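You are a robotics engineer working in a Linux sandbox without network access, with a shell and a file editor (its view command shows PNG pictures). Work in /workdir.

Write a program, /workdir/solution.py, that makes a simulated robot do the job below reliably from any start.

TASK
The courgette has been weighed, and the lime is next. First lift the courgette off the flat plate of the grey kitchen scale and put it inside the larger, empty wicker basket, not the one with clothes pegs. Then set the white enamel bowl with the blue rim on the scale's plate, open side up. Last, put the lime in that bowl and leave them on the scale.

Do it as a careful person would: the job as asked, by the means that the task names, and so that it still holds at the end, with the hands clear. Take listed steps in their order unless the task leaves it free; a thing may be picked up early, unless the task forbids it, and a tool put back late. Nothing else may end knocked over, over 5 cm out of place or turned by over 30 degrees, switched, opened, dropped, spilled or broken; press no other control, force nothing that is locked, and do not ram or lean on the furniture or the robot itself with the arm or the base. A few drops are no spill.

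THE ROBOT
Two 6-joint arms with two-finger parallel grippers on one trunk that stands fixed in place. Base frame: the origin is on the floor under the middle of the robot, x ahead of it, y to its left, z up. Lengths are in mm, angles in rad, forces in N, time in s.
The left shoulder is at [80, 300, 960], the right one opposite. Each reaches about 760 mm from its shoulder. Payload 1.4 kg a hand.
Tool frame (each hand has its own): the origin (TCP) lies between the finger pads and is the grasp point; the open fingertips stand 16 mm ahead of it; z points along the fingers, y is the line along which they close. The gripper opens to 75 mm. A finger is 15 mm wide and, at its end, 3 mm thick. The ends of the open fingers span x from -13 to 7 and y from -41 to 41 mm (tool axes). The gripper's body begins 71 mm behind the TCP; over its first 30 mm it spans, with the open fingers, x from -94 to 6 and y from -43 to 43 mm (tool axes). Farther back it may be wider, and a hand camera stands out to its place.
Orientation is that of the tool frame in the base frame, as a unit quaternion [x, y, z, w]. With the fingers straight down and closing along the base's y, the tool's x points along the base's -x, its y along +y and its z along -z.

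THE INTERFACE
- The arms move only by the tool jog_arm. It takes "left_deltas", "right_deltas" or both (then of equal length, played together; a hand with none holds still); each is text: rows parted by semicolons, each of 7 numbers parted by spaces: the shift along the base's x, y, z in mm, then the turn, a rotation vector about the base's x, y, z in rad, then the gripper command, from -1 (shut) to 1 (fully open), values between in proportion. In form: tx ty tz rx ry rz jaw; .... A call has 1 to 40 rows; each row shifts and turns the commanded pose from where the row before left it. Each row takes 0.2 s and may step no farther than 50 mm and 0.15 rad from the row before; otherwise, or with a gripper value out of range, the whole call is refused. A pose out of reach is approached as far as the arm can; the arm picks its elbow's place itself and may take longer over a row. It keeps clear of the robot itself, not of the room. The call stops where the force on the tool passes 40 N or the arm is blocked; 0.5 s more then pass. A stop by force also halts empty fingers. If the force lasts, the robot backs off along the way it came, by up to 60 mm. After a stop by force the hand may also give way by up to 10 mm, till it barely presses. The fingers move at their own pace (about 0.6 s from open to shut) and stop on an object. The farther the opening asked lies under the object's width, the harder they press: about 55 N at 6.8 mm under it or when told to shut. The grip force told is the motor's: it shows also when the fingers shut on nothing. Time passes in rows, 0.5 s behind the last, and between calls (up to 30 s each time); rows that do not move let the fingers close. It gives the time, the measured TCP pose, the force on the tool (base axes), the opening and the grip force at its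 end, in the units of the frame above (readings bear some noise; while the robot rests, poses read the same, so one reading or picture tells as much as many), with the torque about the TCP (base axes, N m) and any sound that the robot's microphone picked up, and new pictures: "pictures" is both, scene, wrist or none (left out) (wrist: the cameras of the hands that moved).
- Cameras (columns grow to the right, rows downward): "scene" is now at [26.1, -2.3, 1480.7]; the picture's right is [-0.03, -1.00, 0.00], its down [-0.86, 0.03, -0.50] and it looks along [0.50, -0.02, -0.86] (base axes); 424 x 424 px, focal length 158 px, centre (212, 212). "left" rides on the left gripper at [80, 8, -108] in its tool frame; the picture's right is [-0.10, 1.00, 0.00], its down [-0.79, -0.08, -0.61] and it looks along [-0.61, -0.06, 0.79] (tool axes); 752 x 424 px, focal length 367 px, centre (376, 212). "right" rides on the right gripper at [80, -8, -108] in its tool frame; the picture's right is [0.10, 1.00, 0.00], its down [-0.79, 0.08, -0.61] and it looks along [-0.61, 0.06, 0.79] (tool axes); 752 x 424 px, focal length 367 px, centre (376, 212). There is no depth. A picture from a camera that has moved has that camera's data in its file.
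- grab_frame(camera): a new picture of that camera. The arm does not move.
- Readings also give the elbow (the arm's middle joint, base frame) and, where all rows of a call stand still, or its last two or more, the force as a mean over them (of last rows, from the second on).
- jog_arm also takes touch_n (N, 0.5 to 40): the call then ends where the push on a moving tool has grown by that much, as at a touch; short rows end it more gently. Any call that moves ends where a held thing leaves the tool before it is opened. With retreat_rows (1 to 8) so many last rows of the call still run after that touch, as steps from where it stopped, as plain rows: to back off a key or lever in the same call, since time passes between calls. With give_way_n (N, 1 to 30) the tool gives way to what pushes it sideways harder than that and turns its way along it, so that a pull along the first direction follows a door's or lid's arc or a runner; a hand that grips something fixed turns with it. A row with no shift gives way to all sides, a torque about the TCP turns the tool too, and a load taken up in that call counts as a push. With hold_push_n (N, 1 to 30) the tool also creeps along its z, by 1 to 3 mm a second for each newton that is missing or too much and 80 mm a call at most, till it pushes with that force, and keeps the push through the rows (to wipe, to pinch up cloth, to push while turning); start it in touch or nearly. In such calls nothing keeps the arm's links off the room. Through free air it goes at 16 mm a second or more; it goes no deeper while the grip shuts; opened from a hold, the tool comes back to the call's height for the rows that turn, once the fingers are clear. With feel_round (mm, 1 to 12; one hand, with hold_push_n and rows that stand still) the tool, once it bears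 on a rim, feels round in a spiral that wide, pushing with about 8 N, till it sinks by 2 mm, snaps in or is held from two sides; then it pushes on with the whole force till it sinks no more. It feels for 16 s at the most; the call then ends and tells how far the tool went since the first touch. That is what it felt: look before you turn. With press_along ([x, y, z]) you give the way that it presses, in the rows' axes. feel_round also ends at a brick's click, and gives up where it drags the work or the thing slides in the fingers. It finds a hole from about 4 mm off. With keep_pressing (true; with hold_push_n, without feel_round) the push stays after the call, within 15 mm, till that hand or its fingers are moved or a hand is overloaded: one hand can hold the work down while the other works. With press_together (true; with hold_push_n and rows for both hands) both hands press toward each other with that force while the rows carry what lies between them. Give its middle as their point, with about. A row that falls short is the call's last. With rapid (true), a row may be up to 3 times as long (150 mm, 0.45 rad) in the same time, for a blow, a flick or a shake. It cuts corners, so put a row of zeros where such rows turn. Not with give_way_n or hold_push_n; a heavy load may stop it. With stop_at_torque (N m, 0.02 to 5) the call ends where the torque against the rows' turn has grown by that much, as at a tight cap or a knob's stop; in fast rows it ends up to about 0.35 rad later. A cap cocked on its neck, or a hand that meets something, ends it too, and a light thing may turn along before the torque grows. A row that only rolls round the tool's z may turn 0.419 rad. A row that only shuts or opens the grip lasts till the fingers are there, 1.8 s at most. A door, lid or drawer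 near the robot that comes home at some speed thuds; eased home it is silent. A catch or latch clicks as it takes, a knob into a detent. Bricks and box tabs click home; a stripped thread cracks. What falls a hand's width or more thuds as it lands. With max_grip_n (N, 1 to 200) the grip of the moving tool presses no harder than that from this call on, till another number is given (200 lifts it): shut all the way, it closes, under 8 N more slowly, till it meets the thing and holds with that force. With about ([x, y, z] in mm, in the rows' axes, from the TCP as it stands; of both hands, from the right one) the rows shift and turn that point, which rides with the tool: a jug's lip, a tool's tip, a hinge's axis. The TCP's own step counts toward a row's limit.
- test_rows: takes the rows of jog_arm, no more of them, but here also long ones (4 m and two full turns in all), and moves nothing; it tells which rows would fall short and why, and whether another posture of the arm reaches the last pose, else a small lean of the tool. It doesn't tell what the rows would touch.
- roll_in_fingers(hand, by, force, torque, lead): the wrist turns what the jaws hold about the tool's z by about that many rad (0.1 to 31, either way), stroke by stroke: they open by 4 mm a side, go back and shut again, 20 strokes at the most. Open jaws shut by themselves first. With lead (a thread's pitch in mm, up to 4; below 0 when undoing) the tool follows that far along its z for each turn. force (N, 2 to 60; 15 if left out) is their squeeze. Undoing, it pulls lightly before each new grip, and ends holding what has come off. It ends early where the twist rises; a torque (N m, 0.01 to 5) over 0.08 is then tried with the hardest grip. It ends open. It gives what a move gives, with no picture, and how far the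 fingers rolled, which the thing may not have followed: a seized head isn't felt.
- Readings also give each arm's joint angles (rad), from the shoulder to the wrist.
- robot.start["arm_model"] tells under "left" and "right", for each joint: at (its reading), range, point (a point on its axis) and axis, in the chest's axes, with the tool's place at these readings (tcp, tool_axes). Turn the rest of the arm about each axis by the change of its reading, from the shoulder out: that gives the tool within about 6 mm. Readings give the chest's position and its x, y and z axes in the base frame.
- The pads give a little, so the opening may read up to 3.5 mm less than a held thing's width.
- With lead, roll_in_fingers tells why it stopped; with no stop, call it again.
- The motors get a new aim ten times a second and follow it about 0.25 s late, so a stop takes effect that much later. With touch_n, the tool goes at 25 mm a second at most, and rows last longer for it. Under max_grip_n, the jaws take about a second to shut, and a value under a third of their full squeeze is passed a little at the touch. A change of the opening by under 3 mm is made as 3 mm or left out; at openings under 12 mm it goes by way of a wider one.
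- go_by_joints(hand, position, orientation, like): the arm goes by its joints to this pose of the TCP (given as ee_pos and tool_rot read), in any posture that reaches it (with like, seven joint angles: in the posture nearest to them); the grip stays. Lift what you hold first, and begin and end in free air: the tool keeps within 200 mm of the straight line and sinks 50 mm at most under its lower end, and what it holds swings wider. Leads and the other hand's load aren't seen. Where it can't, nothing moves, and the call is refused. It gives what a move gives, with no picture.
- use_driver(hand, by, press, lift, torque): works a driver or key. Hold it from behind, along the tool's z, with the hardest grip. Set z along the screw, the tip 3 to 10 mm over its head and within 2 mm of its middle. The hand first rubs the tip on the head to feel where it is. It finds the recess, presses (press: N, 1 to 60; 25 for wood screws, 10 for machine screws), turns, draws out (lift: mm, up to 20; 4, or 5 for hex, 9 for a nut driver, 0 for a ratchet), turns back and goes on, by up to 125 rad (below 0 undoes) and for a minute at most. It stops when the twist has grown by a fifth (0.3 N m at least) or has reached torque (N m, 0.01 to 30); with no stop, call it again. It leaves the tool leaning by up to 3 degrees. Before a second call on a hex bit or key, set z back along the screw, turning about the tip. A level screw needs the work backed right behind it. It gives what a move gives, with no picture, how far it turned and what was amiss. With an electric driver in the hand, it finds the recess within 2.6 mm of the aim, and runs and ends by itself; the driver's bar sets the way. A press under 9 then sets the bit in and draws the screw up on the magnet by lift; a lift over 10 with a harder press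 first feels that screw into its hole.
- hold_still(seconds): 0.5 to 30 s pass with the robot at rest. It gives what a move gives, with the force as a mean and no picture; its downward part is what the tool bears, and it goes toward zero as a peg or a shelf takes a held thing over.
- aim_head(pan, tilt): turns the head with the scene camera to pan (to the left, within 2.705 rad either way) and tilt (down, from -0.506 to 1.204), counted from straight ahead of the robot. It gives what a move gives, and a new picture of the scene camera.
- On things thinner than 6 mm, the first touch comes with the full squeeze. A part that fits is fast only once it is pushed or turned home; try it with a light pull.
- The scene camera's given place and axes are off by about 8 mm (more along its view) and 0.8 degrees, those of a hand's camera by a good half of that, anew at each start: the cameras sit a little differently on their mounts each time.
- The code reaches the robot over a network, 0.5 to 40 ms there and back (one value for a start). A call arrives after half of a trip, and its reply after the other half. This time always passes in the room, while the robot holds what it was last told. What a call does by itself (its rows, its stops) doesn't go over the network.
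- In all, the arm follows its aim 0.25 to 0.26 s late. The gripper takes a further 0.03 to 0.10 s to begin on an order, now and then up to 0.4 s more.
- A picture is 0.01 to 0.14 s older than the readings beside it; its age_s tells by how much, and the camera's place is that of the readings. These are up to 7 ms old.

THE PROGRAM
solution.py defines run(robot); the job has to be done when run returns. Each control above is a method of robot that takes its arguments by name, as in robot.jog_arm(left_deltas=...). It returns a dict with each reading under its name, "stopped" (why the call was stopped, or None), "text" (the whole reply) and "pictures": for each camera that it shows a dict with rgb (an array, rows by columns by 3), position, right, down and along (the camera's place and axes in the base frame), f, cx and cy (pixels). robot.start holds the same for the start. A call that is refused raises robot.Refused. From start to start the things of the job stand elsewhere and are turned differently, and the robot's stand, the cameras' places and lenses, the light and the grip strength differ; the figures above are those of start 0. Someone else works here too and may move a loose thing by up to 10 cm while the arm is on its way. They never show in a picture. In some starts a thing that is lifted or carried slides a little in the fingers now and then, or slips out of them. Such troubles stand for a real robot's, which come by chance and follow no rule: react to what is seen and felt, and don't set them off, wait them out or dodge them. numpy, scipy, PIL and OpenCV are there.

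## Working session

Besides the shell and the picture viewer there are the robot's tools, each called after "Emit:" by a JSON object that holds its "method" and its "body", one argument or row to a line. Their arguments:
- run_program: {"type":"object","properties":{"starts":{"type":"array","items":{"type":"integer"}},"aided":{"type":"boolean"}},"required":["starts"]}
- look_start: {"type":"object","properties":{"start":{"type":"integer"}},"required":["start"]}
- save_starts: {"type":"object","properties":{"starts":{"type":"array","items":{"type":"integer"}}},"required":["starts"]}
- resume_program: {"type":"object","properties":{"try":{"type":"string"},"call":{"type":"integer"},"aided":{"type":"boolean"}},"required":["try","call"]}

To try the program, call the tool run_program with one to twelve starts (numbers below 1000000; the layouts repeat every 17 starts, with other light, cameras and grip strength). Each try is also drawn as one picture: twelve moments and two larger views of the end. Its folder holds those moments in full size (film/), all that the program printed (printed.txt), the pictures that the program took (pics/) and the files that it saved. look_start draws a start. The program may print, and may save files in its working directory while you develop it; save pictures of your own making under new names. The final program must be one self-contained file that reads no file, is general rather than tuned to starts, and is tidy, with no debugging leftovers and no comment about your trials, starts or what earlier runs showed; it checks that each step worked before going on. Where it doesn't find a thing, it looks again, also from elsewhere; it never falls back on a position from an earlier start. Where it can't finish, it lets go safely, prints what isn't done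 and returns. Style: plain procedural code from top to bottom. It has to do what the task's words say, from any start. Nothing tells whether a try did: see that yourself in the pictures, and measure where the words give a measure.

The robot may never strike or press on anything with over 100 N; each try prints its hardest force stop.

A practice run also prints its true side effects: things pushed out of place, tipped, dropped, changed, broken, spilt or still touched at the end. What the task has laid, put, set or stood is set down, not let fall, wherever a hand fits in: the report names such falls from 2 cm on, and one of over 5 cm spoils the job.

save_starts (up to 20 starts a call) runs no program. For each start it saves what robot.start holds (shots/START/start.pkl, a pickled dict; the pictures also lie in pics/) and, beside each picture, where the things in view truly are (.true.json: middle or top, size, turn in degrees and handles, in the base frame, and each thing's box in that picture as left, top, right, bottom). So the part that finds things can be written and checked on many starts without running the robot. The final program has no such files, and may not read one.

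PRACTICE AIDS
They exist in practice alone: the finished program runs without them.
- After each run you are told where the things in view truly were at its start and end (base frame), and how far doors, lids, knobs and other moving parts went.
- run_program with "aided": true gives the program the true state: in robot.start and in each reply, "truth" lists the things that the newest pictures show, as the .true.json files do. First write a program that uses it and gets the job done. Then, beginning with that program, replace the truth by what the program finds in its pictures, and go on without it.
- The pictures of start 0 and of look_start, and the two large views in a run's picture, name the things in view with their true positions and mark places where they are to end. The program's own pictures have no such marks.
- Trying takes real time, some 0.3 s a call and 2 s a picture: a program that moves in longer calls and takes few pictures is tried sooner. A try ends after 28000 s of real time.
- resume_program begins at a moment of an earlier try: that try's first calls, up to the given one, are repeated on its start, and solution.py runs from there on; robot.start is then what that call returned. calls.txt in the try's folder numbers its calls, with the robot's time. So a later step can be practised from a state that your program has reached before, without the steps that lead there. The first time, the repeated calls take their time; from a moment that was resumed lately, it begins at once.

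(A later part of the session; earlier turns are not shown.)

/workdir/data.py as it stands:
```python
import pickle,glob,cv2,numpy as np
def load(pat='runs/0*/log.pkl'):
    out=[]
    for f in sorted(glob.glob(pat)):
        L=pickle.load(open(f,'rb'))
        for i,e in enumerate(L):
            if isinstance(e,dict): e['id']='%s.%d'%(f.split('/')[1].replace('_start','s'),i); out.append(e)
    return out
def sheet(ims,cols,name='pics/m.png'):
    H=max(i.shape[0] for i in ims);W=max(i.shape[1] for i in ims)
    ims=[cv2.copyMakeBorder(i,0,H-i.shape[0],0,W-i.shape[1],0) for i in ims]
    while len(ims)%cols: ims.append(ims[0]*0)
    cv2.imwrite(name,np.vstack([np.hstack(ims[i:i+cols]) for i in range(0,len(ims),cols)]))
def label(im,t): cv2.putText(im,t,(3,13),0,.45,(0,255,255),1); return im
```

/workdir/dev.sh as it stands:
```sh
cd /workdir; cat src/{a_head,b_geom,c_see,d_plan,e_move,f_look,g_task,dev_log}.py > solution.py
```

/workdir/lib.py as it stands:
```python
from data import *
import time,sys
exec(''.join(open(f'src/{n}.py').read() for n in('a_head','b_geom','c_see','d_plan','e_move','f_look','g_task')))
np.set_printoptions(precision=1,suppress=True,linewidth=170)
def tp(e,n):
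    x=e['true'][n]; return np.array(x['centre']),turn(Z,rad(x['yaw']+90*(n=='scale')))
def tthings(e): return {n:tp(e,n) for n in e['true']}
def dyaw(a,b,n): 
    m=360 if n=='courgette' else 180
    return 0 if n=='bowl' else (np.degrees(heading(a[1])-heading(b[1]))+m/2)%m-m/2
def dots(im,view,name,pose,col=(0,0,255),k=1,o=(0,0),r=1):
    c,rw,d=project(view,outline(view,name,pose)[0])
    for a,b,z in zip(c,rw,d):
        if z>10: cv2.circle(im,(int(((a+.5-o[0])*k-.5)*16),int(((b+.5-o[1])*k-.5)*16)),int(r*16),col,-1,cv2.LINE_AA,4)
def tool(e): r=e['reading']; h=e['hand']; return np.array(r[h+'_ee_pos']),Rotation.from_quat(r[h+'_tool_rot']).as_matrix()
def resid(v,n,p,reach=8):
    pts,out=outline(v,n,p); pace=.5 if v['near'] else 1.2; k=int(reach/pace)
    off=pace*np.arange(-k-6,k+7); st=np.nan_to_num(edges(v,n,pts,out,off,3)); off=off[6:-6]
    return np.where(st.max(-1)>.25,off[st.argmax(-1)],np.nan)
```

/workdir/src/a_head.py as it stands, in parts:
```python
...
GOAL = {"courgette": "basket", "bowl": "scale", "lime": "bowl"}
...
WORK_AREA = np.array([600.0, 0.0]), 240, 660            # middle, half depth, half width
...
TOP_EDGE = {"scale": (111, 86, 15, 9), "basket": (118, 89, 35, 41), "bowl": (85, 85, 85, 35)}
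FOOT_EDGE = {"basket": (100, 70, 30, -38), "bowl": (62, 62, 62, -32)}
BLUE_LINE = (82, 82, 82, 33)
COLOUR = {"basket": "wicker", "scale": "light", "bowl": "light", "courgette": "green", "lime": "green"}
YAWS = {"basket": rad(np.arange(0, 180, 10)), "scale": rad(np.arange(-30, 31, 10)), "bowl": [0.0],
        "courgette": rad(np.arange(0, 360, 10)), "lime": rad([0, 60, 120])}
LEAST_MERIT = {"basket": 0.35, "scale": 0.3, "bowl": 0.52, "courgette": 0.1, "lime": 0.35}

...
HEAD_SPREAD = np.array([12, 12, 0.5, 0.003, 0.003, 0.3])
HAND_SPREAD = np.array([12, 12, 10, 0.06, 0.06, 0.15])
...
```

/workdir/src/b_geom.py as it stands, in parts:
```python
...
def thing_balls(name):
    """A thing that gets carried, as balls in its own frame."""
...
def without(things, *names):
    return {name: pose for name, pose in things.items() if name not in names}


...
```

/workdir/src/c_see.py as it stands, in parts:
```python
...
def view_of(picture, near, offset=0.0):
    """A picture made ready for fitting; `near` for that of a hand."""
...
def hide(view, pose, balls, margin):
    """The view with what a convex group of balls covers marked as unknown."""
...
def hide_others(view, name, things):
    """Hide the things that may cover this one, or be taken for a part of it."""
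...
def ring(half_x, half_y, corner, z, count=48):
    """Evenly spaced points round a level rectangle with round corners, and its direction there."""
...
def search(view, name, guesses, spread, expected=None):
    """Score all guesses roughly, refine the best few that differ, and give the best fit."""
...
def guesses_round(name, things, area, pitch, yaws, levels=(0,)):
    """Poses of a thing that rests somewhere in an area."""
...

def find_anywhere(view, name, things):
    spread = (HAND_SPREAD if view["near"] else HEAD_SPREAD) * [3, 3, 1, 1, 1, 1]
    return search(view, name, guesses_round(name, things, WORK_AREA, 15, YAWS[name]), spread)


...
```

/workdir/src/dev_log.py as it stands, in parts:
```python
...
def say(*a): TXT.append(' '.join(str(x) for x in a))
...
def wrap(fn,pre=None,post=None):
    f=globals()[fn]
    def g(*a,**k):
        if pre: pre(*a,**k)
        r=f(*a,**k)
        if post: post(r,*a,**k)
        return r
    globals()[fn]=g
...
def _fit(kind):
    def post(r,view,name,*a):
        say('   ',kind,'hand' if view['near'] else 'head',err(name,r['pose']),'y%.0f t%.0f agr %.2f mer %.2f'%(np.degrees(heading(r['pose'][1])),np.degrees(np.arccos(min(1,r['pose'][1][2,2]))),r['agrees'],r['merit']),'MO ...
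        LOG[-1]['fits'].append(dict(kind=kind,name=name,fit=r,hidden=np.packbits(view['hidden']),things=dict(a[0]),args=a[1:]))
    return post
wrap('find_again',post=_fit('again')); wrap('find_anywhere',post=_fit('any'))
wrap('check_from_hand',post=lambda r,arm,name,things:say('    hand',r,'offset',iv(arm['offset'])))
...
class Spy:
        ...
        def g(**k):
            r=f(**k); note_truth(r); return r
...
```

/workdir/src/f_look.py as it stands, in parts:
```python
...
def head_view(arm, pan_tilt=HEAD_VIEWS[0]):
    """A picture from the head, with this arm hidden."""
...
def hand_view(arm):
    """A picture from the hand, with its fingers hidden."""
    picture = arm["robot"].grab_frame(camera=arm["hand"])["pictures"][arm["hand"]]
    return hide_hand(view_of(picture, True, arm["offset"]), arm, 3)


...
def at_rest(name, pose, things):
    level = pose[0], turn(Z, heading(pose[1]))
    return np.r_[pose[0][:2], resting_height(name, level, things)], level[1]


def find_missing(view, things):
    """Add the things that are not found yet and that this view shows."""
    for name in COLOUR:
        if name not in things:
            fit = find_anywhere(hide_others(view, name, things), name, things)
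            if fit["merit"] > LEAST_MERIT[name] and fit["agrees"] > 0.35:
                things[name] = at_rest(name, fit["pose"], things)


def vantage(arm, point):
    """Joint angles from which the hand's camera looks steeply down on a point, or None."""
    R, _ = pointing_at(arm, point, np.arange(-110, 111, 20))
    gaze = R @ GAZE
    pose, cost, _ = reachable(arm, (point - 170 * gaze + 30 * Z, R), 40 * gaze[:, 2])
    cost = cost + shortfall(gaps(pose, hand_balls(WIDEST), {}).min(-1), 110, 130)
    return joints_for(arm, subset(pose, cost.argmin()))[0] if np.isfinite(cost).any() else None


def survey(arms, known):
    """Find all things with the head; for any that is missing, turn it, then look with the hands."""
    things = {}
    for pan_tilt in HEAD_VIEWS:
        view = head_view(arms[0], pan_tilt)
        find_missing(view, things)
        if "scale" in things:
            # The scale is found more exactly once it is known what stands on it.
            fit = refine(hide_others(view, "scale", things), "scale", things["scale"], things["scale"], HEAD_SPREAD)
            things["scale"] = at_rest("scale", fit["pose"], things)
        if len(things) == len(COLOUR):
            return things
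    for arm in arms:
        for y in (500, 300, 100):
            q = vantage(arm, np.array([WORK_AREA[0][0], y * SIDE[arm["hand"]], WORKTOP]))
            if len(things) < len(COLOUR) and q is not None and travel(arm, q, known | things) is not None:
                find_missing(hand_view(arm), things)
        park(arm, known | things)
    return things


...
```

View /workdir/pics/m.png

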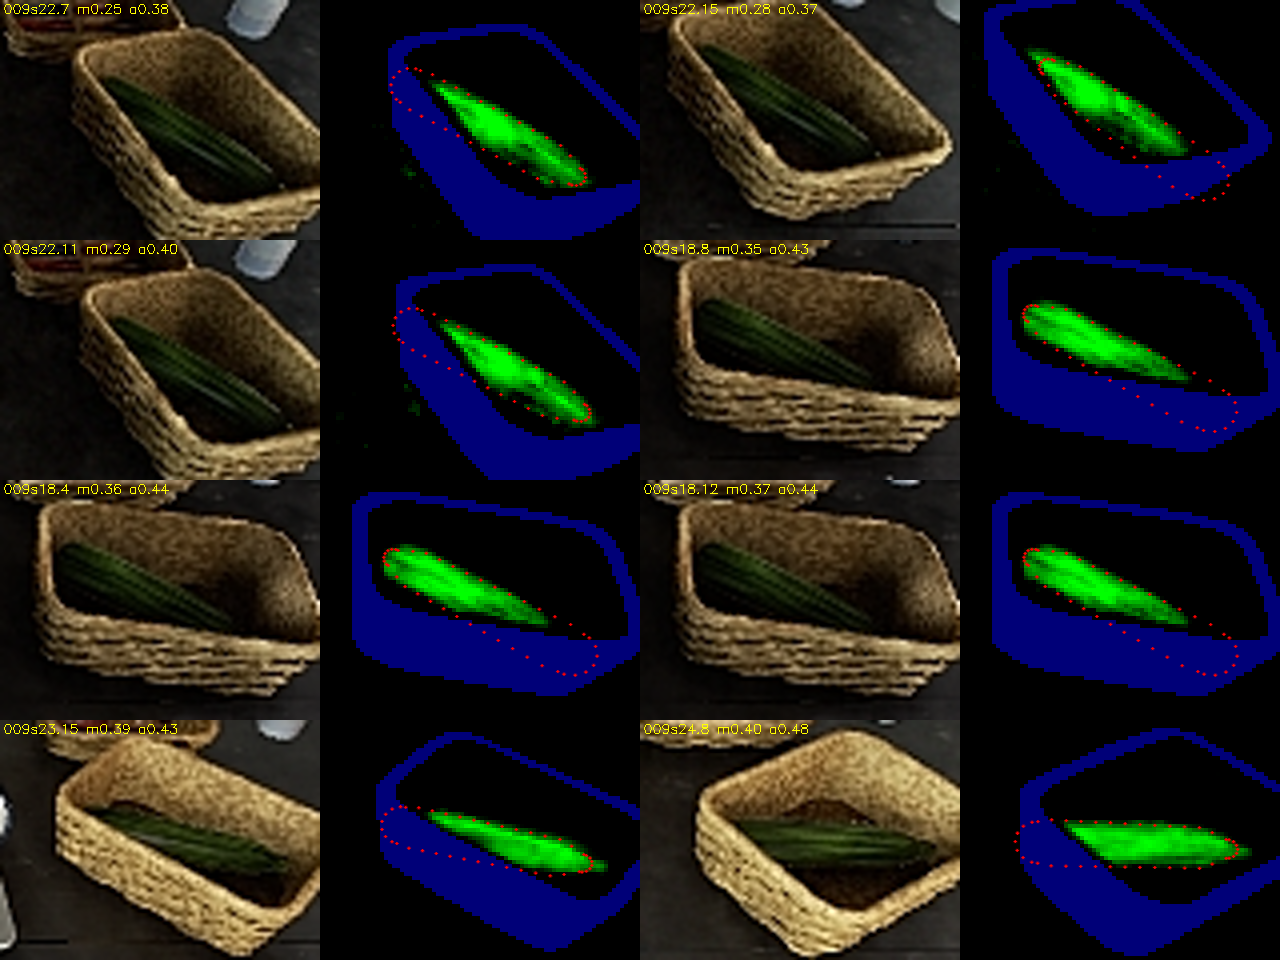

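```bash
cd /workdir && python - <<'E'
s=open('src/a_head.py').read()
s=s.replace('COLOUR = {"basket": "wicker", "scale": "light", "bowl": "light",','COLOUR = {"basket": "wicker", "bowl": "light", "scale": "light",')
s=s.replace('LEAST_MERIT = {"basket": 0.35, "scale": 0.3, "bowl": 0.52, "courgette": 0.1, "lime": 0.35}','LEAST_MERIT = {"basket": 0.42, "bowl": 0.55, "scale": 0.35, "courgette": 0.33, "lime": 0.35}')
open('src/a_head.py','w').write(s)
s=open('src/c_see.py').read()
s=s.replace('''def find_anywhere(view, name, things):
    spread = (HAND_SPREAD if view["near"] else HEAD_SPREAD) * [3, 3, 1, 1, 1, 1]
    return search(view, name, guesses_round(name, things, WORK_AREA, 15, YAWS[name]), spread)
''','''def find_in(view, name, things, area):
    spread = (HAND_SPREAD if view["near"] else HEAD_SPREAD) * [3, 3, 1, 1, 1, 1]
    return search(hide_others(view, name, things), name, guesses_round(name, things, area, 15, YAWS[name]), spread)
''')
open('src/c_see.py','w').write(s)
s=open('src/f_look.py').read()
a=s.index('def find_missing'); b=s.index('def vantage')
s=s[:a]+'''def find_missing(view, things):
    """Add the things that are not found yet and that this view shows."""
    found = []
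    for name in without(COLOUR, *things):
        fit, least = find_in(view, name, things, WORK_AREA), LEAST_MERIT[name]
        if name == "courgette" and fit["merit"] < least and "basket" in things:
            # In the basket, half of it is behind the wall.
            fit, least = find_in(view, name, things, (things["basket"][0], 30, 30)), 0.08
        if fit["merit"] > least:
            things[name] = at_rest(name, fit["pose"], things)
            found.append(name)
    # These are found more exactly now that it is known what stands on what.
    for name in ("scale", "bowl", "lime"):
        if name in found:
            things[name] = at_rest(name, find_in(view, name, things, (things[name][0], 30, 30))["pose"], things)


'''+s[b:]
a=s.index('        view = head_view(arms[0], pan_tilt)'); b=s.index('        if len(things) == len(COLOUR):')
s=s[:a]+'        find_missing(head_view(arms[0], pan_tilt), things)\n'+s[b:]
open('src/f_look.py','w').write(s)
s=open('src/dev_log.py').read()
s=s.replace("wrap('find_anywhere',post=_fit('any'))","wrap('find_in',post=_fit('any'))")
s=s.replace("        say('   ',kind,","        if kind!='any' or r['merit']<LEAST_MERIT[name]+.12: say('   ',kind,")
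open('src/dev_log.py','w').write(s)
E
cat > t_scene.py <<'E'
from lib import *
D=[e for e in load(sys.argv[1] if len(sys.argv)>1 else 'runs/0*/log.pkl') if (e['kind']=='survey' or e.get('who')=='survey') and not (e['id'].startswith('009s21') and int(e['id'].split('.')[1])>14)]
from multiprocessing import Pool
cv2.setNumThreads(1)
_f=find_in
def find_in(v,n,th,area):
    f=_f(v,n,th,area); M.setdefault(n,f['merit']); return f
def one(e):
    global M
    v=view_of(e['pic'],False); T=tthings(e); th={}; t=time.time(); M={}
    find_missing(v,th); t=time.time()-t
    if len(th)<5: print(e['id'],'missing',M); return None
    d0=(th['scale'][0]-T['scale'][0])*[1,1,0]
    F={}
    for n in COLOUR:
        if n!='scale': F[n]=0; continue
        b=thing_balls(n) if n in GOAL else np.c_[np.vstack([ring(*TOP_EDGE[n])[0],ring(*FOOT_EDGE.get(n,TOP_EDGE[n]))[0]]),np.ones(96)]
        F[n]=_f(hide(v,th[n],b,8),n,th,WORK_AREA)['merit']
    return e['id'],{n:np.r_[th[n][0]-T[n][0]-d0*(n!='scale'),M[n],F[n]] for n in th},t
with Pool(2) as P: R=[r for r in P.map(one,D) if r]
print('time',np.mean([r[2] for r in R]))
np.set_printoptions(precision=2)
for n in COLOUR:
    A=np.array([r[1][n] for r in R]); print(n,'mean',A.mean(0),'sd',A.std(0),'lowest',np.sort(A[:,3])[:6],'false',np.sort(A[:,4])[-3:])
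    for r in R:
        if np.linalg.norm(r[1][n][:3])>25 : print('   ',r[0],r[1][n])
E
time python t_scene.py 2>&1 | tail -40
```

```text
multiprocessing.pool.RemoteTraceback: 
"""
Traceback (most recent call last):
  File "/workdir/t_scene.py", line 19, in one
    return e['id'],{n:np.r_[th[n][0]-T[n][0]-d0*(n!='scale'),M[n],F[n]] for n in th},t
                                                             ~^^^
KeyError: 'basket'
"""

The above exception was the direct cause of the following exception:

Traceback (most recent call last):
  File "/workdir/t_scene.py", line 20, in <module>
    with Pool(2) as P: R=[r for r in P.map(one,D) if r]
                                     ~~~~~^^^^^^^
KeyError: 'basket'
real	0m20.049s
user	0m38.023s
sys	0m0.491s
```

```bash
cd /workdir && sed -i 's/^def one(e):/import lib; lib.find_in=find_in\ndef one(e):/' t_scene.py && time python t_scene.py 2>&1 | tail -40
```

```text
time 4.62136327678507
basket mean [1.84 0.8  0.   0.74 0.  ] sd [4.08 4.17 0.   0.12 0.  ] lowest [0.56 0.56 0.56 0.57 0.57 0.61] false [0. 0. 0.]
bowl mean [ 4.59  0.72 -0.5   0.92  0.  ] sd [4.68 5.57 0.   0.1  0.  ] lowest [0.62 0.65 0.67 0.67 0.78 0.82] false [0. 0. 0.]
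scale mean [-2.73  2.54  0.    0.75  0.37] sd [8.52 7.17 0.   0.15 0.07] lowest [0.55 0.55 0.56 0.57 0.57 0.57] false [0.48 0.48 0.49]
courgette mean [ 0.75  0.11 -0.25  0.56  0.  ] sd [ 7.06 11.04  1.71  0.17  0.  ] lowest [0.26 0.28 0.3  0.35 0.36 0.37] false [0. 0. 0.]
    009s22.11 [24.3  27.11  0.    0.3   0.  ]
lime mean [2.33 0.51 0.18 0.91 0.  ] sd [2.57 2.81 0.39 0.08 0.  ] lowest [0.6  0.72 0.79 0.79 0.81 0.83] false [0. 0. 0.]
real	2m3.151s
user	3m44.120s
sys	0m0.673s
```

```bash
cd /workdir && cat > t_fs.py <<'E'
from lib import *
D=[e for e in load('runs/009*/log.pkl') if e['kind']=='survey'][::3]
ims=[]
for e in D:
    T=tthings(e); v=view_of(e['pic'],False); th={}
    find_missing(v,th)
    if len(th)<5: continue
    b=np.c_[ring(*TOP_EDGE['scale'])[0],np.ones(48)]
    f=find_in(hide(v,th['scale'],b,8),'scale',th,WORK_AREA); g=find_in(v,'scale',without(th,'courgette'),WORK_AREA)
    im=cv2.resize(e['pic']['rgb'][140:300,40:384,::-1],None,fx=1.8,fy=1.8)
    dots(im,v,'scale',f['pose'],k=1.8,o=(40,140)); dots(im,v,'scale',g['pose'],(0,255,0),k=1.8,o=(40,140))
    ims.append((f['merit'],label(im,'%s false %.2f true %.2f %s'%(e['id'],f['merit'],g['merit'],f['pose'][0].round()))))
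ims.sort(key=lambda x:-x[0]); sheet([i[1] for i in ims[:4]],2)
E
python t_fs.py
```

```text
(no output)
```

View /workdir/pics/m.png

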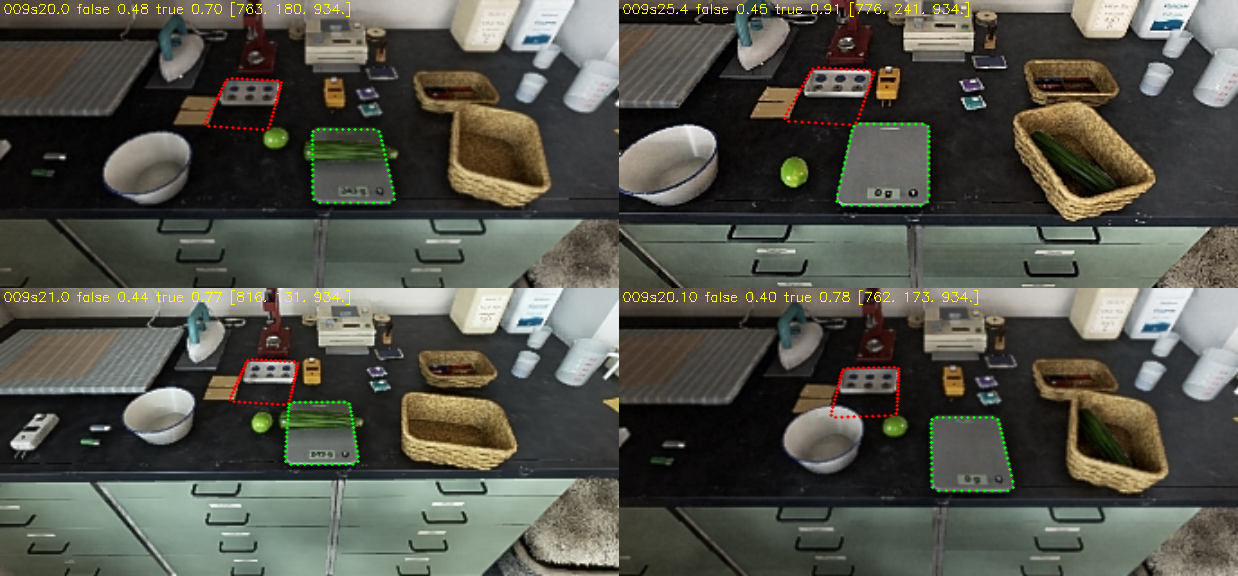

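```bash
cd /workdir && python - <<'E'
s=open('src/a_head.py').read()
s=s.replace('"bowl": 0.55, "scale": 0.35,','"bowl": 0.5, "scale": 0.35,')
open('src/a_head.py','w').write(s)
s=open('src/f_look.py').read()
s=s.replace('''def find_missing(view, things):''','''def find_missing(view, things, known):''')
s=s.replace('''        fit, least = find_in(view, name, things, WORK_AREA), LEAST_MERIT[name]
''','''        area = (known[name][0], 135, 135) if name in without(known, *GOAL) else WORK_AREA
        fit, least = find_in(view, name, things, area), LEAST_MERIT[name]
''')
s=s.replace("find_missing(head_view(arms[0], pan_tilt), things)","find_missing(head_view(arms[0], pan_tilt), things, known)")
s=s.replace("find_missing(hand_view(arm), things)","find_missing(hand_view(arm), things, known)")
open('src/f_look.py','w').write(s)
E
sed -i 's/find_missing(v,th)/find_missing(v,th,{})/' t_scene.py t_fs.py; bash dev.sh; python -c "import solution"
```

```text
(no output)
```

Emit:
{"method": "run_program", "body": {
  "starts": [26,27],
  "aided": true
}}

```text
start 26: the program ran to its end; ended at 150 s after 89 calls; force stops 0; side effects: none; picture: runs/010_start26/film.png
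truly, at the start (base frame, mm): courgette middle [550.0, -120.0, 966.0], turned -90.0 degrees; mending basket middle [534.0, -430.0, 965.0], turned -21.0 degrees; enamel bowl middle [512.0, 291.0, 961.0], turned 173.0 degrees; kitchen scale pan top [558.0, -120.0, 943.0], turned -90.0 degrees; lime middle [555.0, 88.0, 948.0], turned 136.0 degrees; kitchen scale middle [540.0, -120.0, 934.0], turned -90.0 degrees; card laundry ticket middle [710.0, 310.0, 925.0], turned -90.0 degrees; cells drawer middle [717.0, 295.0, 772.0], slid to 0.0 (shut 0.0, open 460.0); pegs drawer middle [717.0, -360.0, 772.0], slid to 0.2 (shut 0.0, open 460.0)
truly, at the end (base frame, mm): courgette middle [533.0, -433.0, 956.0], turned -170.0 degrees; mending basket middle [534.0, -430.0, 965.0], turned -21.0 degrees; enamel bowl middle [562.0, -124.0, 979.0], turned 154.0 degrees; kitchen scale pan top [558.0, -120.0, 943.0], turned -90.0 degrees; lime middle [569.0, -121.0, 970.0], turned 150.0 degrees; rechargeable cell middle [511.0, 591.0, 932.0], turned -96.0 degrees; leak alarm middle [533.0, 750.0, 938.0], turned -90.0 degrees; rechargeable cell middle [561.0, 591.0, 932.0], turned -89.0 degrees
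truly, parts that move: cells drawer slides from 0 (shut) to 460 (open) mm: 0 at the start, 0 to 0 on the way, 0 at the end; pegs drawer slides from 0 (shut) to 460 (open) mm: 0.2 at the start, 0.2 to 0.2 on the way, 0.2 at the end; kitchen scale tare button slides from 0 (shut) to 2 (open) mm: -0 at the start, -0 to -0 on the way, -0 at the end; peg leg co turns from 0 (shut) to 17 (open) degrees: -0 at the start, -0 to -0 on the way, -0 at the end; pods drawer slides from 0 (shut) to 460 (open) mm: 0 at the start, 0 to 0 on the way, 0 at the end; moisture meter switch turns from 0 (shut) to 36 (open) degrees: -0 at the start, -0 to -0 on the way, -0 at the end

start 27: the program ran to its end; ended at 165 s after 100 calls; force stops 0; side effects: none; picture: runs/010_start27/film.png
truly, at the start (base frame, mm): courgette middle [600.0, 2.0, 966.0], turned -90.0 degrees; mending basket middle [612.0, -251.0, 965.0], turned -96.0 degrees; enamel bowl middle [588.0, 349.0, 961.0], turned -48.0 degrees; kitchen scale pan top [608.0, 2.0, 943.0], turned -90.0 degrees; lime middle [557.0, 171.0, 948.0], turned 82.0 degrees; kitchen scale middle [590.0, 2.0, 934.0], turned -90.0 degrees; card laundry ticket middle [760.0, 310.0, 925.0], turned -90.0 degrees; cells drawer middle [767.0, 295.0, 772.0], slid to 0.0 (shut 0.0, open 460.0); pegs drawer middle [767.0, -360.0, 772.0], slid to 0.2 (shut 0.0, open 460.0); laundry pod middle [784.0, -170.0, 933.0], turned -76.0 degrees; card laundry ticket middle [820.0, 310.0, 925.0], turned -95.0 degrees
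truly, at the end (base frame, mm): courgette middle [583.0, -310.0, 956.0], turned -62.0 degrees; mending basket middle [575.0, -318.0, 965.0], turned -95.0 degrees; enamel bowl middle [609.0, 1.0, 979.0], turned -59.0 degrees; kitchen scale pan top [608.0, 2.0, 943.0], turned -90.0 degrees; lime middle [639.0, -7.0, 970.0], turned -18.0 degrees; rechargeable cell middle [561.0, 591.0, 932.0], turned -96.0 degrees
truly, parts that move: cells drawer slides from 0 (shut) to 460 (open) mm: 0 at the start, 0 to 0 on the way, 0 at the end; pegs drawer slides from 0 (shut) to 460 (open) mm: 0.2 at the start, 0.2 to 0.2 on the way, 0.2 at the end; kitchen scale tare button slides from 0 (shut) to 2 (open) mm: -0 at the start, -0 to -0 on the way, -0 at the end; moisture meter switch turns from 0 (shut) to 36 (open) degrees: -0 at the start, -0 to -0 on the way, -0 at the end; peg leg cl turns from 0 (shut) to 17 (open) degrees: -0 at the start, -0 to -0 on the way, -0 at the end; peg leg co turns from 0 (shut) to 17 (open) degrees: -0 at the start, -0 to -0 on the way, -0 at the end; button press ram slides from 0 (shut) to 64 (open) mm: 0 at the start, 0 to 0 on the way, 0 at the end
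```

```bash
cd /workdir && cut -c1-150 runs/010_start27/log.txt
```

```text
  1.8 l clear_view<run 6 [369 302 991] lag [1 0 -6] op 75.1 0  
  3.1 l clear_view<run 4 [351 301 1064] lag [3 0 -3] op 75.1 0  
  6.0 l travel<park 12 [150 625 1082] lag [-1 0 1] op 75.1 0  
  8.4 r clear_view<run 6 [372 -301 991] lag [1 -1 -6] op 75.1 0  
  9.7 r clear_view<run 4 [353 -300 1064] lag [2 0 -3] op 75.1 0  
 12.7 r travel<park 12 [151 -624 1078] lag [1 1 -3] op 75.1 0  
SURVEY ba[0 11 0] bo[9 -1 0] sc[2 5 0] co[2 8 0] li[6 3 0]
    true co[600 2 966] y-90 t0 ba[612 -251 965] y-96 t0 bo[588 349 961] y-48 t0 li[557 171 948] y82 t0 sc[590 2 934] y-90 t0
=== move courgette
  plan left courgette inf
  plan right courgette 41.4 [595 4 974] tilt 36 lean  36 slant  -0
 25.8 r travel<line_up 24 [552 1 1040] lag [0 0 6] op 75.1 0 co[600 2 966] y-90 t0 
    again head co[6 9 0] y-88 t0 agr 0.18 mer 0.17 
    again hand co[8 10 3] y-92 t3 agr 0.60 mer 0.57 
    hand True offset [6 0 11]
  follow [595 3 974] tilt 36 lean  36 slant  -5
 29.2 r slide<line_up 6 [568 -2 1009] lag [-2 1 7] op 75.1 0 co[600 2 966] y-90 t0 
 30.1 r settle<line_up 2 [570 -3 1004] lag [-3 1 3] op 75.1 0 co[600 2 966] y-90 t0 
    again head co[6 9 0] y-88 t0 agr 0.19 mer 0.18 
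    again hand co[0 5 0] y-92 t3 agr 0.52 mer 0.48 
    hand True offset [5 -2 10]
  follow [595 3 974] tilt 36 lean  36 slant  -5
 33.6 r slide<pick 6 [595 3 985] lag [-5 1 15] op 75.1 0 co[600 2 966] y-90 t0 
 34.5 r pick<move_thing 2 [598 3 985] lag [-6 0 21] op 75.1 0 co[600 2 966] y-90 t0 
 38.3 r set_fingers<pick 3 [601 4 977] lag [-2 1 13] op 40.3 17 co[610 3 966] y-84 t1 
 40.4 r lift<pick 8 [596 -2 986] lag [-4 -3 -32] op 40.3 18 co[604 -2 972] y-84 t2 
    grip co[-3 7 6] y-84 t5 dip-5 in hand [5 -1 11] was [5 -6 10] turned 10 co[604 -2 972] y-84 t2
 44.1 r travel<hover 14 [584 -248 1082] lag [-4 0 -24] op 40.3 18 co[588 -242 1067] y-68 t24 
 45.1 r settle<hover 2 [590 -247 1090] lag [-8 0 -18] op 40.3 17 co[595 -242 1075] y-69 t24 
 46.0 r settle<hover 2 [592 -248 1088] lag [-9 -1 -13] op 40.3 18 co[597 -242 1074] y-69 t25 
    again head ba[0 15 0] y85 t0 agr 0.45 mer 0.44 MOVED
 49.4 r travel<hover 7 [550 -311 1087] lag [-5 0 -8] op 40.3 18 co[554 -304 1075] y-68 t26 
 50.5 r settle<hover 2 [559 -312 1078] lag [-5 0 -14] op 40.3 18 co[563 -305 1065] y-68 t26 
    again head ba[-1 14 0] y85 t0 agr 0.72 mer 0.71 
    grip co[5 -5 -2] y-67 t25 dip24 in hand [5 0 16] was [5 -1 11] turned 2 co[562 -305 1065] y-68 t26
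    again hand ba[3 10 6] y85 t4 agr 0.35 mer 0.35 
    hand True offset [3 -2 16]
 53.6 r travel<hover 5 [547 -311 1082] lag [-5 0 -11] op 40.3 18 co[548 -303 1077] y-68 t22 
 54.5 r settle<hover 2 [559 -313 1078] lag [-2 -1 -12] op 40.3 18 co[560 -305 1073] y-69 t21 
  lower to [574 -314 969] tilt 23 lean  18 slant  14
 56.6 r lift<lower 8 [573 -314 1010] lag [-4 0 -5] op 40.3 18 co[572 -307 1007] y-67 t21 
 59.2 r lift<lower 7 [580 -318 976] lag [-1 -3 -2] op 40.3 18 co[578 -309 975] y-65 t21 
 60.9 r lift<lower 3 [582 -318 968] lag [0 -3 -3] op 40.3 18 co[579 -310 967] y-64 t19 
 61.8 r lift<lower 2 [583 -316 961] lag [1 -2 -3] op 40.3 17 co[581 -310 961] y-62 t18 
 63.1 r lift<lower 2 [584 -318 958] lag [2 -3 1] op 40.3 18 co[582 -311 958] y-62 t18 
 64.1 r lift<lower 2 [584 -317 954] lag [2 -3 4] op 40.3 18 co[582 -311 955] y-62 t18 
 65.0 r lift<lower 2 [585 -317 954] lag [2 -3 8] op 40.3 18 co[582 -311 955] y-62 t18 
  lowered -16 co[582 -311 955] y-62 t18 ba[575 -318 965] y-95 t0 bo[588 349 961] y-48 t0 li[557 171 948] y82 t0 sc[590 2 934] y-90 t0
 66.0 r lift<let_go 2 [585 -317 955] lag [3 -2 6] op 40.3 18 co[582 -311 955] y-62 t18 
 67.3 r set_fingers<let_go 3 [584 -317 952] lag [1 -2 4] op 62.2 0 co[583 -310 956] y-62 t18 
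 68.8 r slide<let_go 5 [580 -316 985] lag [6 -2 0] op 62.2 0 co[583 -310 956] y-62 t18 
 72.8 r travel<park 17 [151 -622 1070] lag [4 0 -3] op 62.2 0 co[583 -310 956] y-62 t18 
SURVEY ba[-1 13 0] bo[9 -1 0] sc[2 5 0] co[-8 30 -2] li[5 3 0]
    true co[583 -310 956] y-62 t18 ba[575 -318 965] y-95 t0 bo[588 349 961] y-48 t0 li[557 171 948] y82 t0 sc[590 2 934] y-90 t0
=== move bowl
  plan left bowl 3.7 [524 335 976] tilt 21 lean -20 slant  -5
  plan right bowl inf
 80.7 l travel<line_up 14 [497 336 1048] lag [0 -1 2] op 55.1 0 bo[588 349 961] y-48 t0 
    again head bo[9 1 -1] y0 t0 agr 0.54 mer 0.54 
    again hand bo[-6 -7 8] y-0 t3 agr 0.63 mer 0.63 
    hand True offset [-17 -7 13]
  follow [524 335 976] tilt 21 lean -20 slant  -5
 83.4 l slide<line_up 4 [509 337 1010] lag [0 1 -4] op 55.1 0 bo[588 349 961] y-48 t0 
 84.3 l settle<line_up 2 [509 337 1015] lag [0 2 -5] op 55.1 0 bo[588 349 961] y-48 t0 
    again head bo[8 1 -1] y-0 t0 agr 0.44 mer 0.44 
    again hand bo[9 -3 3] y-0 t2 agr 0.62 mer 0.62 
    hand True offset [-17 -10 15]
  follow [524 335 976] tilt 21 lean -20 slant  -5
 87.5 l slide<pick 6 [522 333 986] lag [-2 1 7] op 55.1 0 bo[588 349 961] y-48 t0 
 88.4 l pick<move_thing 2 [526 334 979] lag [-1 2 6] op 55.1 0 bo[588 349 961] y-48 t0 
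 91.8 l set_fingers<pick 3 [529 334 977] lag [2 2 4] op 2.6 36 bo[586 356 962] y-42 t2 
 93.8 l lift<pick 7 [514 332 999] lag [-7 1 -19] op 2.6 36 bo[570 353 983] y-42 t2 
    grip bo[11 1 1] y4 t4 dip3 in hand [-13 -59 39] was [-5 -58 41] turned 5 bo[570 353 983] y-42 t2
 97.7 l travel<hover 16 [523 14 1030] lag [-11 5 -16] op 2.6 36 bo[586 15 1013] y-58 t5 
 98.8 l settle<hover 3 [536 8 1020] lag [-12 5 -18] op 2.6 36 bo[599 9 1004] y-58 t5 
    again head sc[2 5 0] y-0 t0 agr 0.50 mer 0.50 
    grip bo[6 -1 3] y-12 t6 dip5 in hand [-13 -59 38] was [-13 -59 39] turned 1 bo[600 9 1004] y-58 t5
    again hand sc[13 -1 -1] y-2 t1 agr 0.23 mer 0.22 
    hand True offset [-7 -15 13]
101.6 l travel<hover 4 [518 18 1027] lag [-11 6 -12] op 2.6 36 bo[591 14 1008] y-58 t4 
102.7 l settle<hover 3 [533 11 1017] lag [-9 6 -16] op 2.6 36 bo[606 6 1000] y-58 t5 
  lower to [534 9 997] tilt 24 lean -22 slant  -8
103.9 l lift<lower 3 [534 10 1002] lag [-10 6 -13] op 2.6 36 bo[607 6 983] y-58 t4 
105.0 l lift<lower 3 [537 8 1001] lag [-9 4 -7] op 2.6 36 bo[610 4 983] y-58 t4 
106.1 l lift<lower 3 [537 7 1000] lag [-9 4 0] op 2.6 36 bo[611 4 983] y-58 t4 
  lowered 4 co[583 -310 956] y-62 t18 ba[575 -318 965] y-95 t0 bo[611 4 983] y-58 t4 li[557 171 948] y82 t0 sc[590 2 934] y-90 t0
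107.4 l set_fingers<let_go 3 [542 4 1003] lag [-4 1 2] op 29.6 0 bo[610 0 979] y-59 t0 
108.9 l slide<let_go 5 [535 9 1037] lag [0 1 2] op 29.6 0 bo[610 0 979] y-59 t0 
114.3 l travel<park 24 [156 640 1078] lag [-1 -1 2] op 29.6 0 bo[610 0 979] y-59 t0 
SURVEY ba[-1 13 0] bo[8 5 0] sc[3 5 0] co[-7 28 -2] li[5 3 0]
    true co[583 -310 956] y-62 t18 ba[575 -318 965] y-95 t0 bo[610 0 979] y-59 t0 li[557 171 948] y82 t0 sc[590 2 934] y-90 t0
=== move lime
  plan left lime 17.1 [561 173 947] tilt 30 lean -10 slant  28
  plan right lime inf
123.8 l travel<line_up 19 [527 153 1014] lag [-3 1 2] op 75.1 0 li[557 171 948] y82 t0 
    again head li[5 3 0] y64 t0 agr 0.40 mer 0.40 
    again hand li[-5 5 2] y68 t0 agr 0.98 mer 0.97 
    hand True offset [-17 -13 15]
  follow [561 173 947] tilt 30 lean -10 slant  28
126.9 l slide<line_up 4 [545 159 971] lag [-2 -1 -6] op 75.1 0 li[557 171 948] y82 t0 
128.0 l settle<line_up 3 [544 161 985] lag [-1 -1 -5] op 75.1 0 li[557 171 948] y82 t0 
    again head li[4 4 0] y67 t0 agr 0.25 mer 0.25 
    again hand li[4 4 0] y68 t0 agr 0.97 mer 0.96 
    hand True offset [-18 -12 15]
  follow [561 173 947] tilt 30 lean -10 slant  28
131.2 l slide<pick 6 [562 173 952] lag [-1 -2 2] op 75.1 0 li[557 171 948] y82 t0 
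132.2 l pick<move_thing 2 [565 174 950] lag [0 -1 4] op 75.1 0 li[557 171 948] y82 t0 
135.5 l set_fingers<pick 3 [566 174 950] lag [1 -2 4] op 43.7 14 li[557 172 948] y79 t1 
137.4 l lift<pick 7 [562 175 983] lag [0 -1 -10] op 43.7 14 li[555 173 979] y79 t4 
    grip li[4 4 -2] y69 t4 dip-1 in hand [3 5 4] was [3 3 1] turned 1 li[555 173 979] y79 t4
141.5 l travel<hover 17 [616 5 1029] lag [-2 6 -2] op 43.7 14 li[612 -14 1030] y-8 t29 
142.6 l settle<hover 3 [618 -3 1017] lag [-3 5 -4] op 43.7 15 li[614 -23 1019] y-9 t28 
    again head bo[9 7 -1] y0 t0 agr 0.49 mer 0.49 
145.7 l lift<check_from_hand 7 [614 -1 1056] lag [0 2 -17] op 43.7 14 li[610 -22 1058] y-9 t32 
    grip li[10 21 -5] y-20 t32 dip32 in hand [1 4 6] was [3 5 4] turned 1 li[610 -22 1058] y-9 t32
    again hand bo[16 17 -2] y-0 t3 agr 0.61 mer 0.61 
    hand True offset [-14 -2 14]
147.2 l travel<hover 4 [613 4 1031] lag [-4 2 5] op 43.7 15 li[612 -9 1032] y-8 t30 
148.5 l settle<hover 4 [618 1 1004] lag [-4 2 0] op 43.7 15 li[617 -11 1004] y-8 t27 
  lower to [621 0 982] tilt 54 lean   0 slant  54
149.7 l lift<lower 3 [620 1 986] lag [-4 2 0] op 43.7 15 li[619 -12 986] y-9 t26 
150.8 l lift<lower 3 [620 0 977] lag [-4 1 -2] op 43.7 14 li[619 -12 976] y-9 t25 
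151.9 l lift<lower 3 [622 -1 974] lag [-3 0 2] op 43.7 15 li[621 -13 973] y-9 t24 
153.0 l lift<lower 3 [623 -1 973] lag [-2 0 8] op 43.7 14 li[622 -14 973] y-9 t23 
154.1 l lift<lower 3 [625 -2 973] lag [0 -1 15] op 43.7 14 li[624 -15 972] y-10 t21 
  lowered -9 co[583 -310 956] y-62 t18 ba[575 -318 965] y-95 t0 bo[610 0 979] y-59 t0 li[624 -15 972] y-10 t21 sc[590 2 934] y-90 t0
155.1 l lift<let_go 2 [626 -3 973] lag [1 -2 6] op 43.7 14 li[625 -16 972] y-11 t17 
156.4 l set_fingers<let_go 3 [626 -3 973] lag [1 -1 5] op 67.7 0 li[640 -9 970] y-18 t27 
157.7 l slide<let_go 4 [613 9 990] lag [4 -2 -5] op 67.7 0 li[639 -7 970] y-18 t27 
163.5 l travel<park 26 [167 631 1075] lag [3 4 0] op 67.7 0 li[639 -7 970] y-18 t27 
    any head co[-5 22 -2] y-66 t0 agr 0.47 mer 0.40 
SURVEY ba[0 13 0] bo[9 5 0] sc[2 5 0] co[-5 22 -2] li[-2 5 1]
    true co[583 -310 956] y-62 t18 ba[575 -318 965] y-95 t0 bo[609 1 979] y-59 t0 li[639 -7 970] y-18 t27 sc[590 2 934] y-90 t0
```

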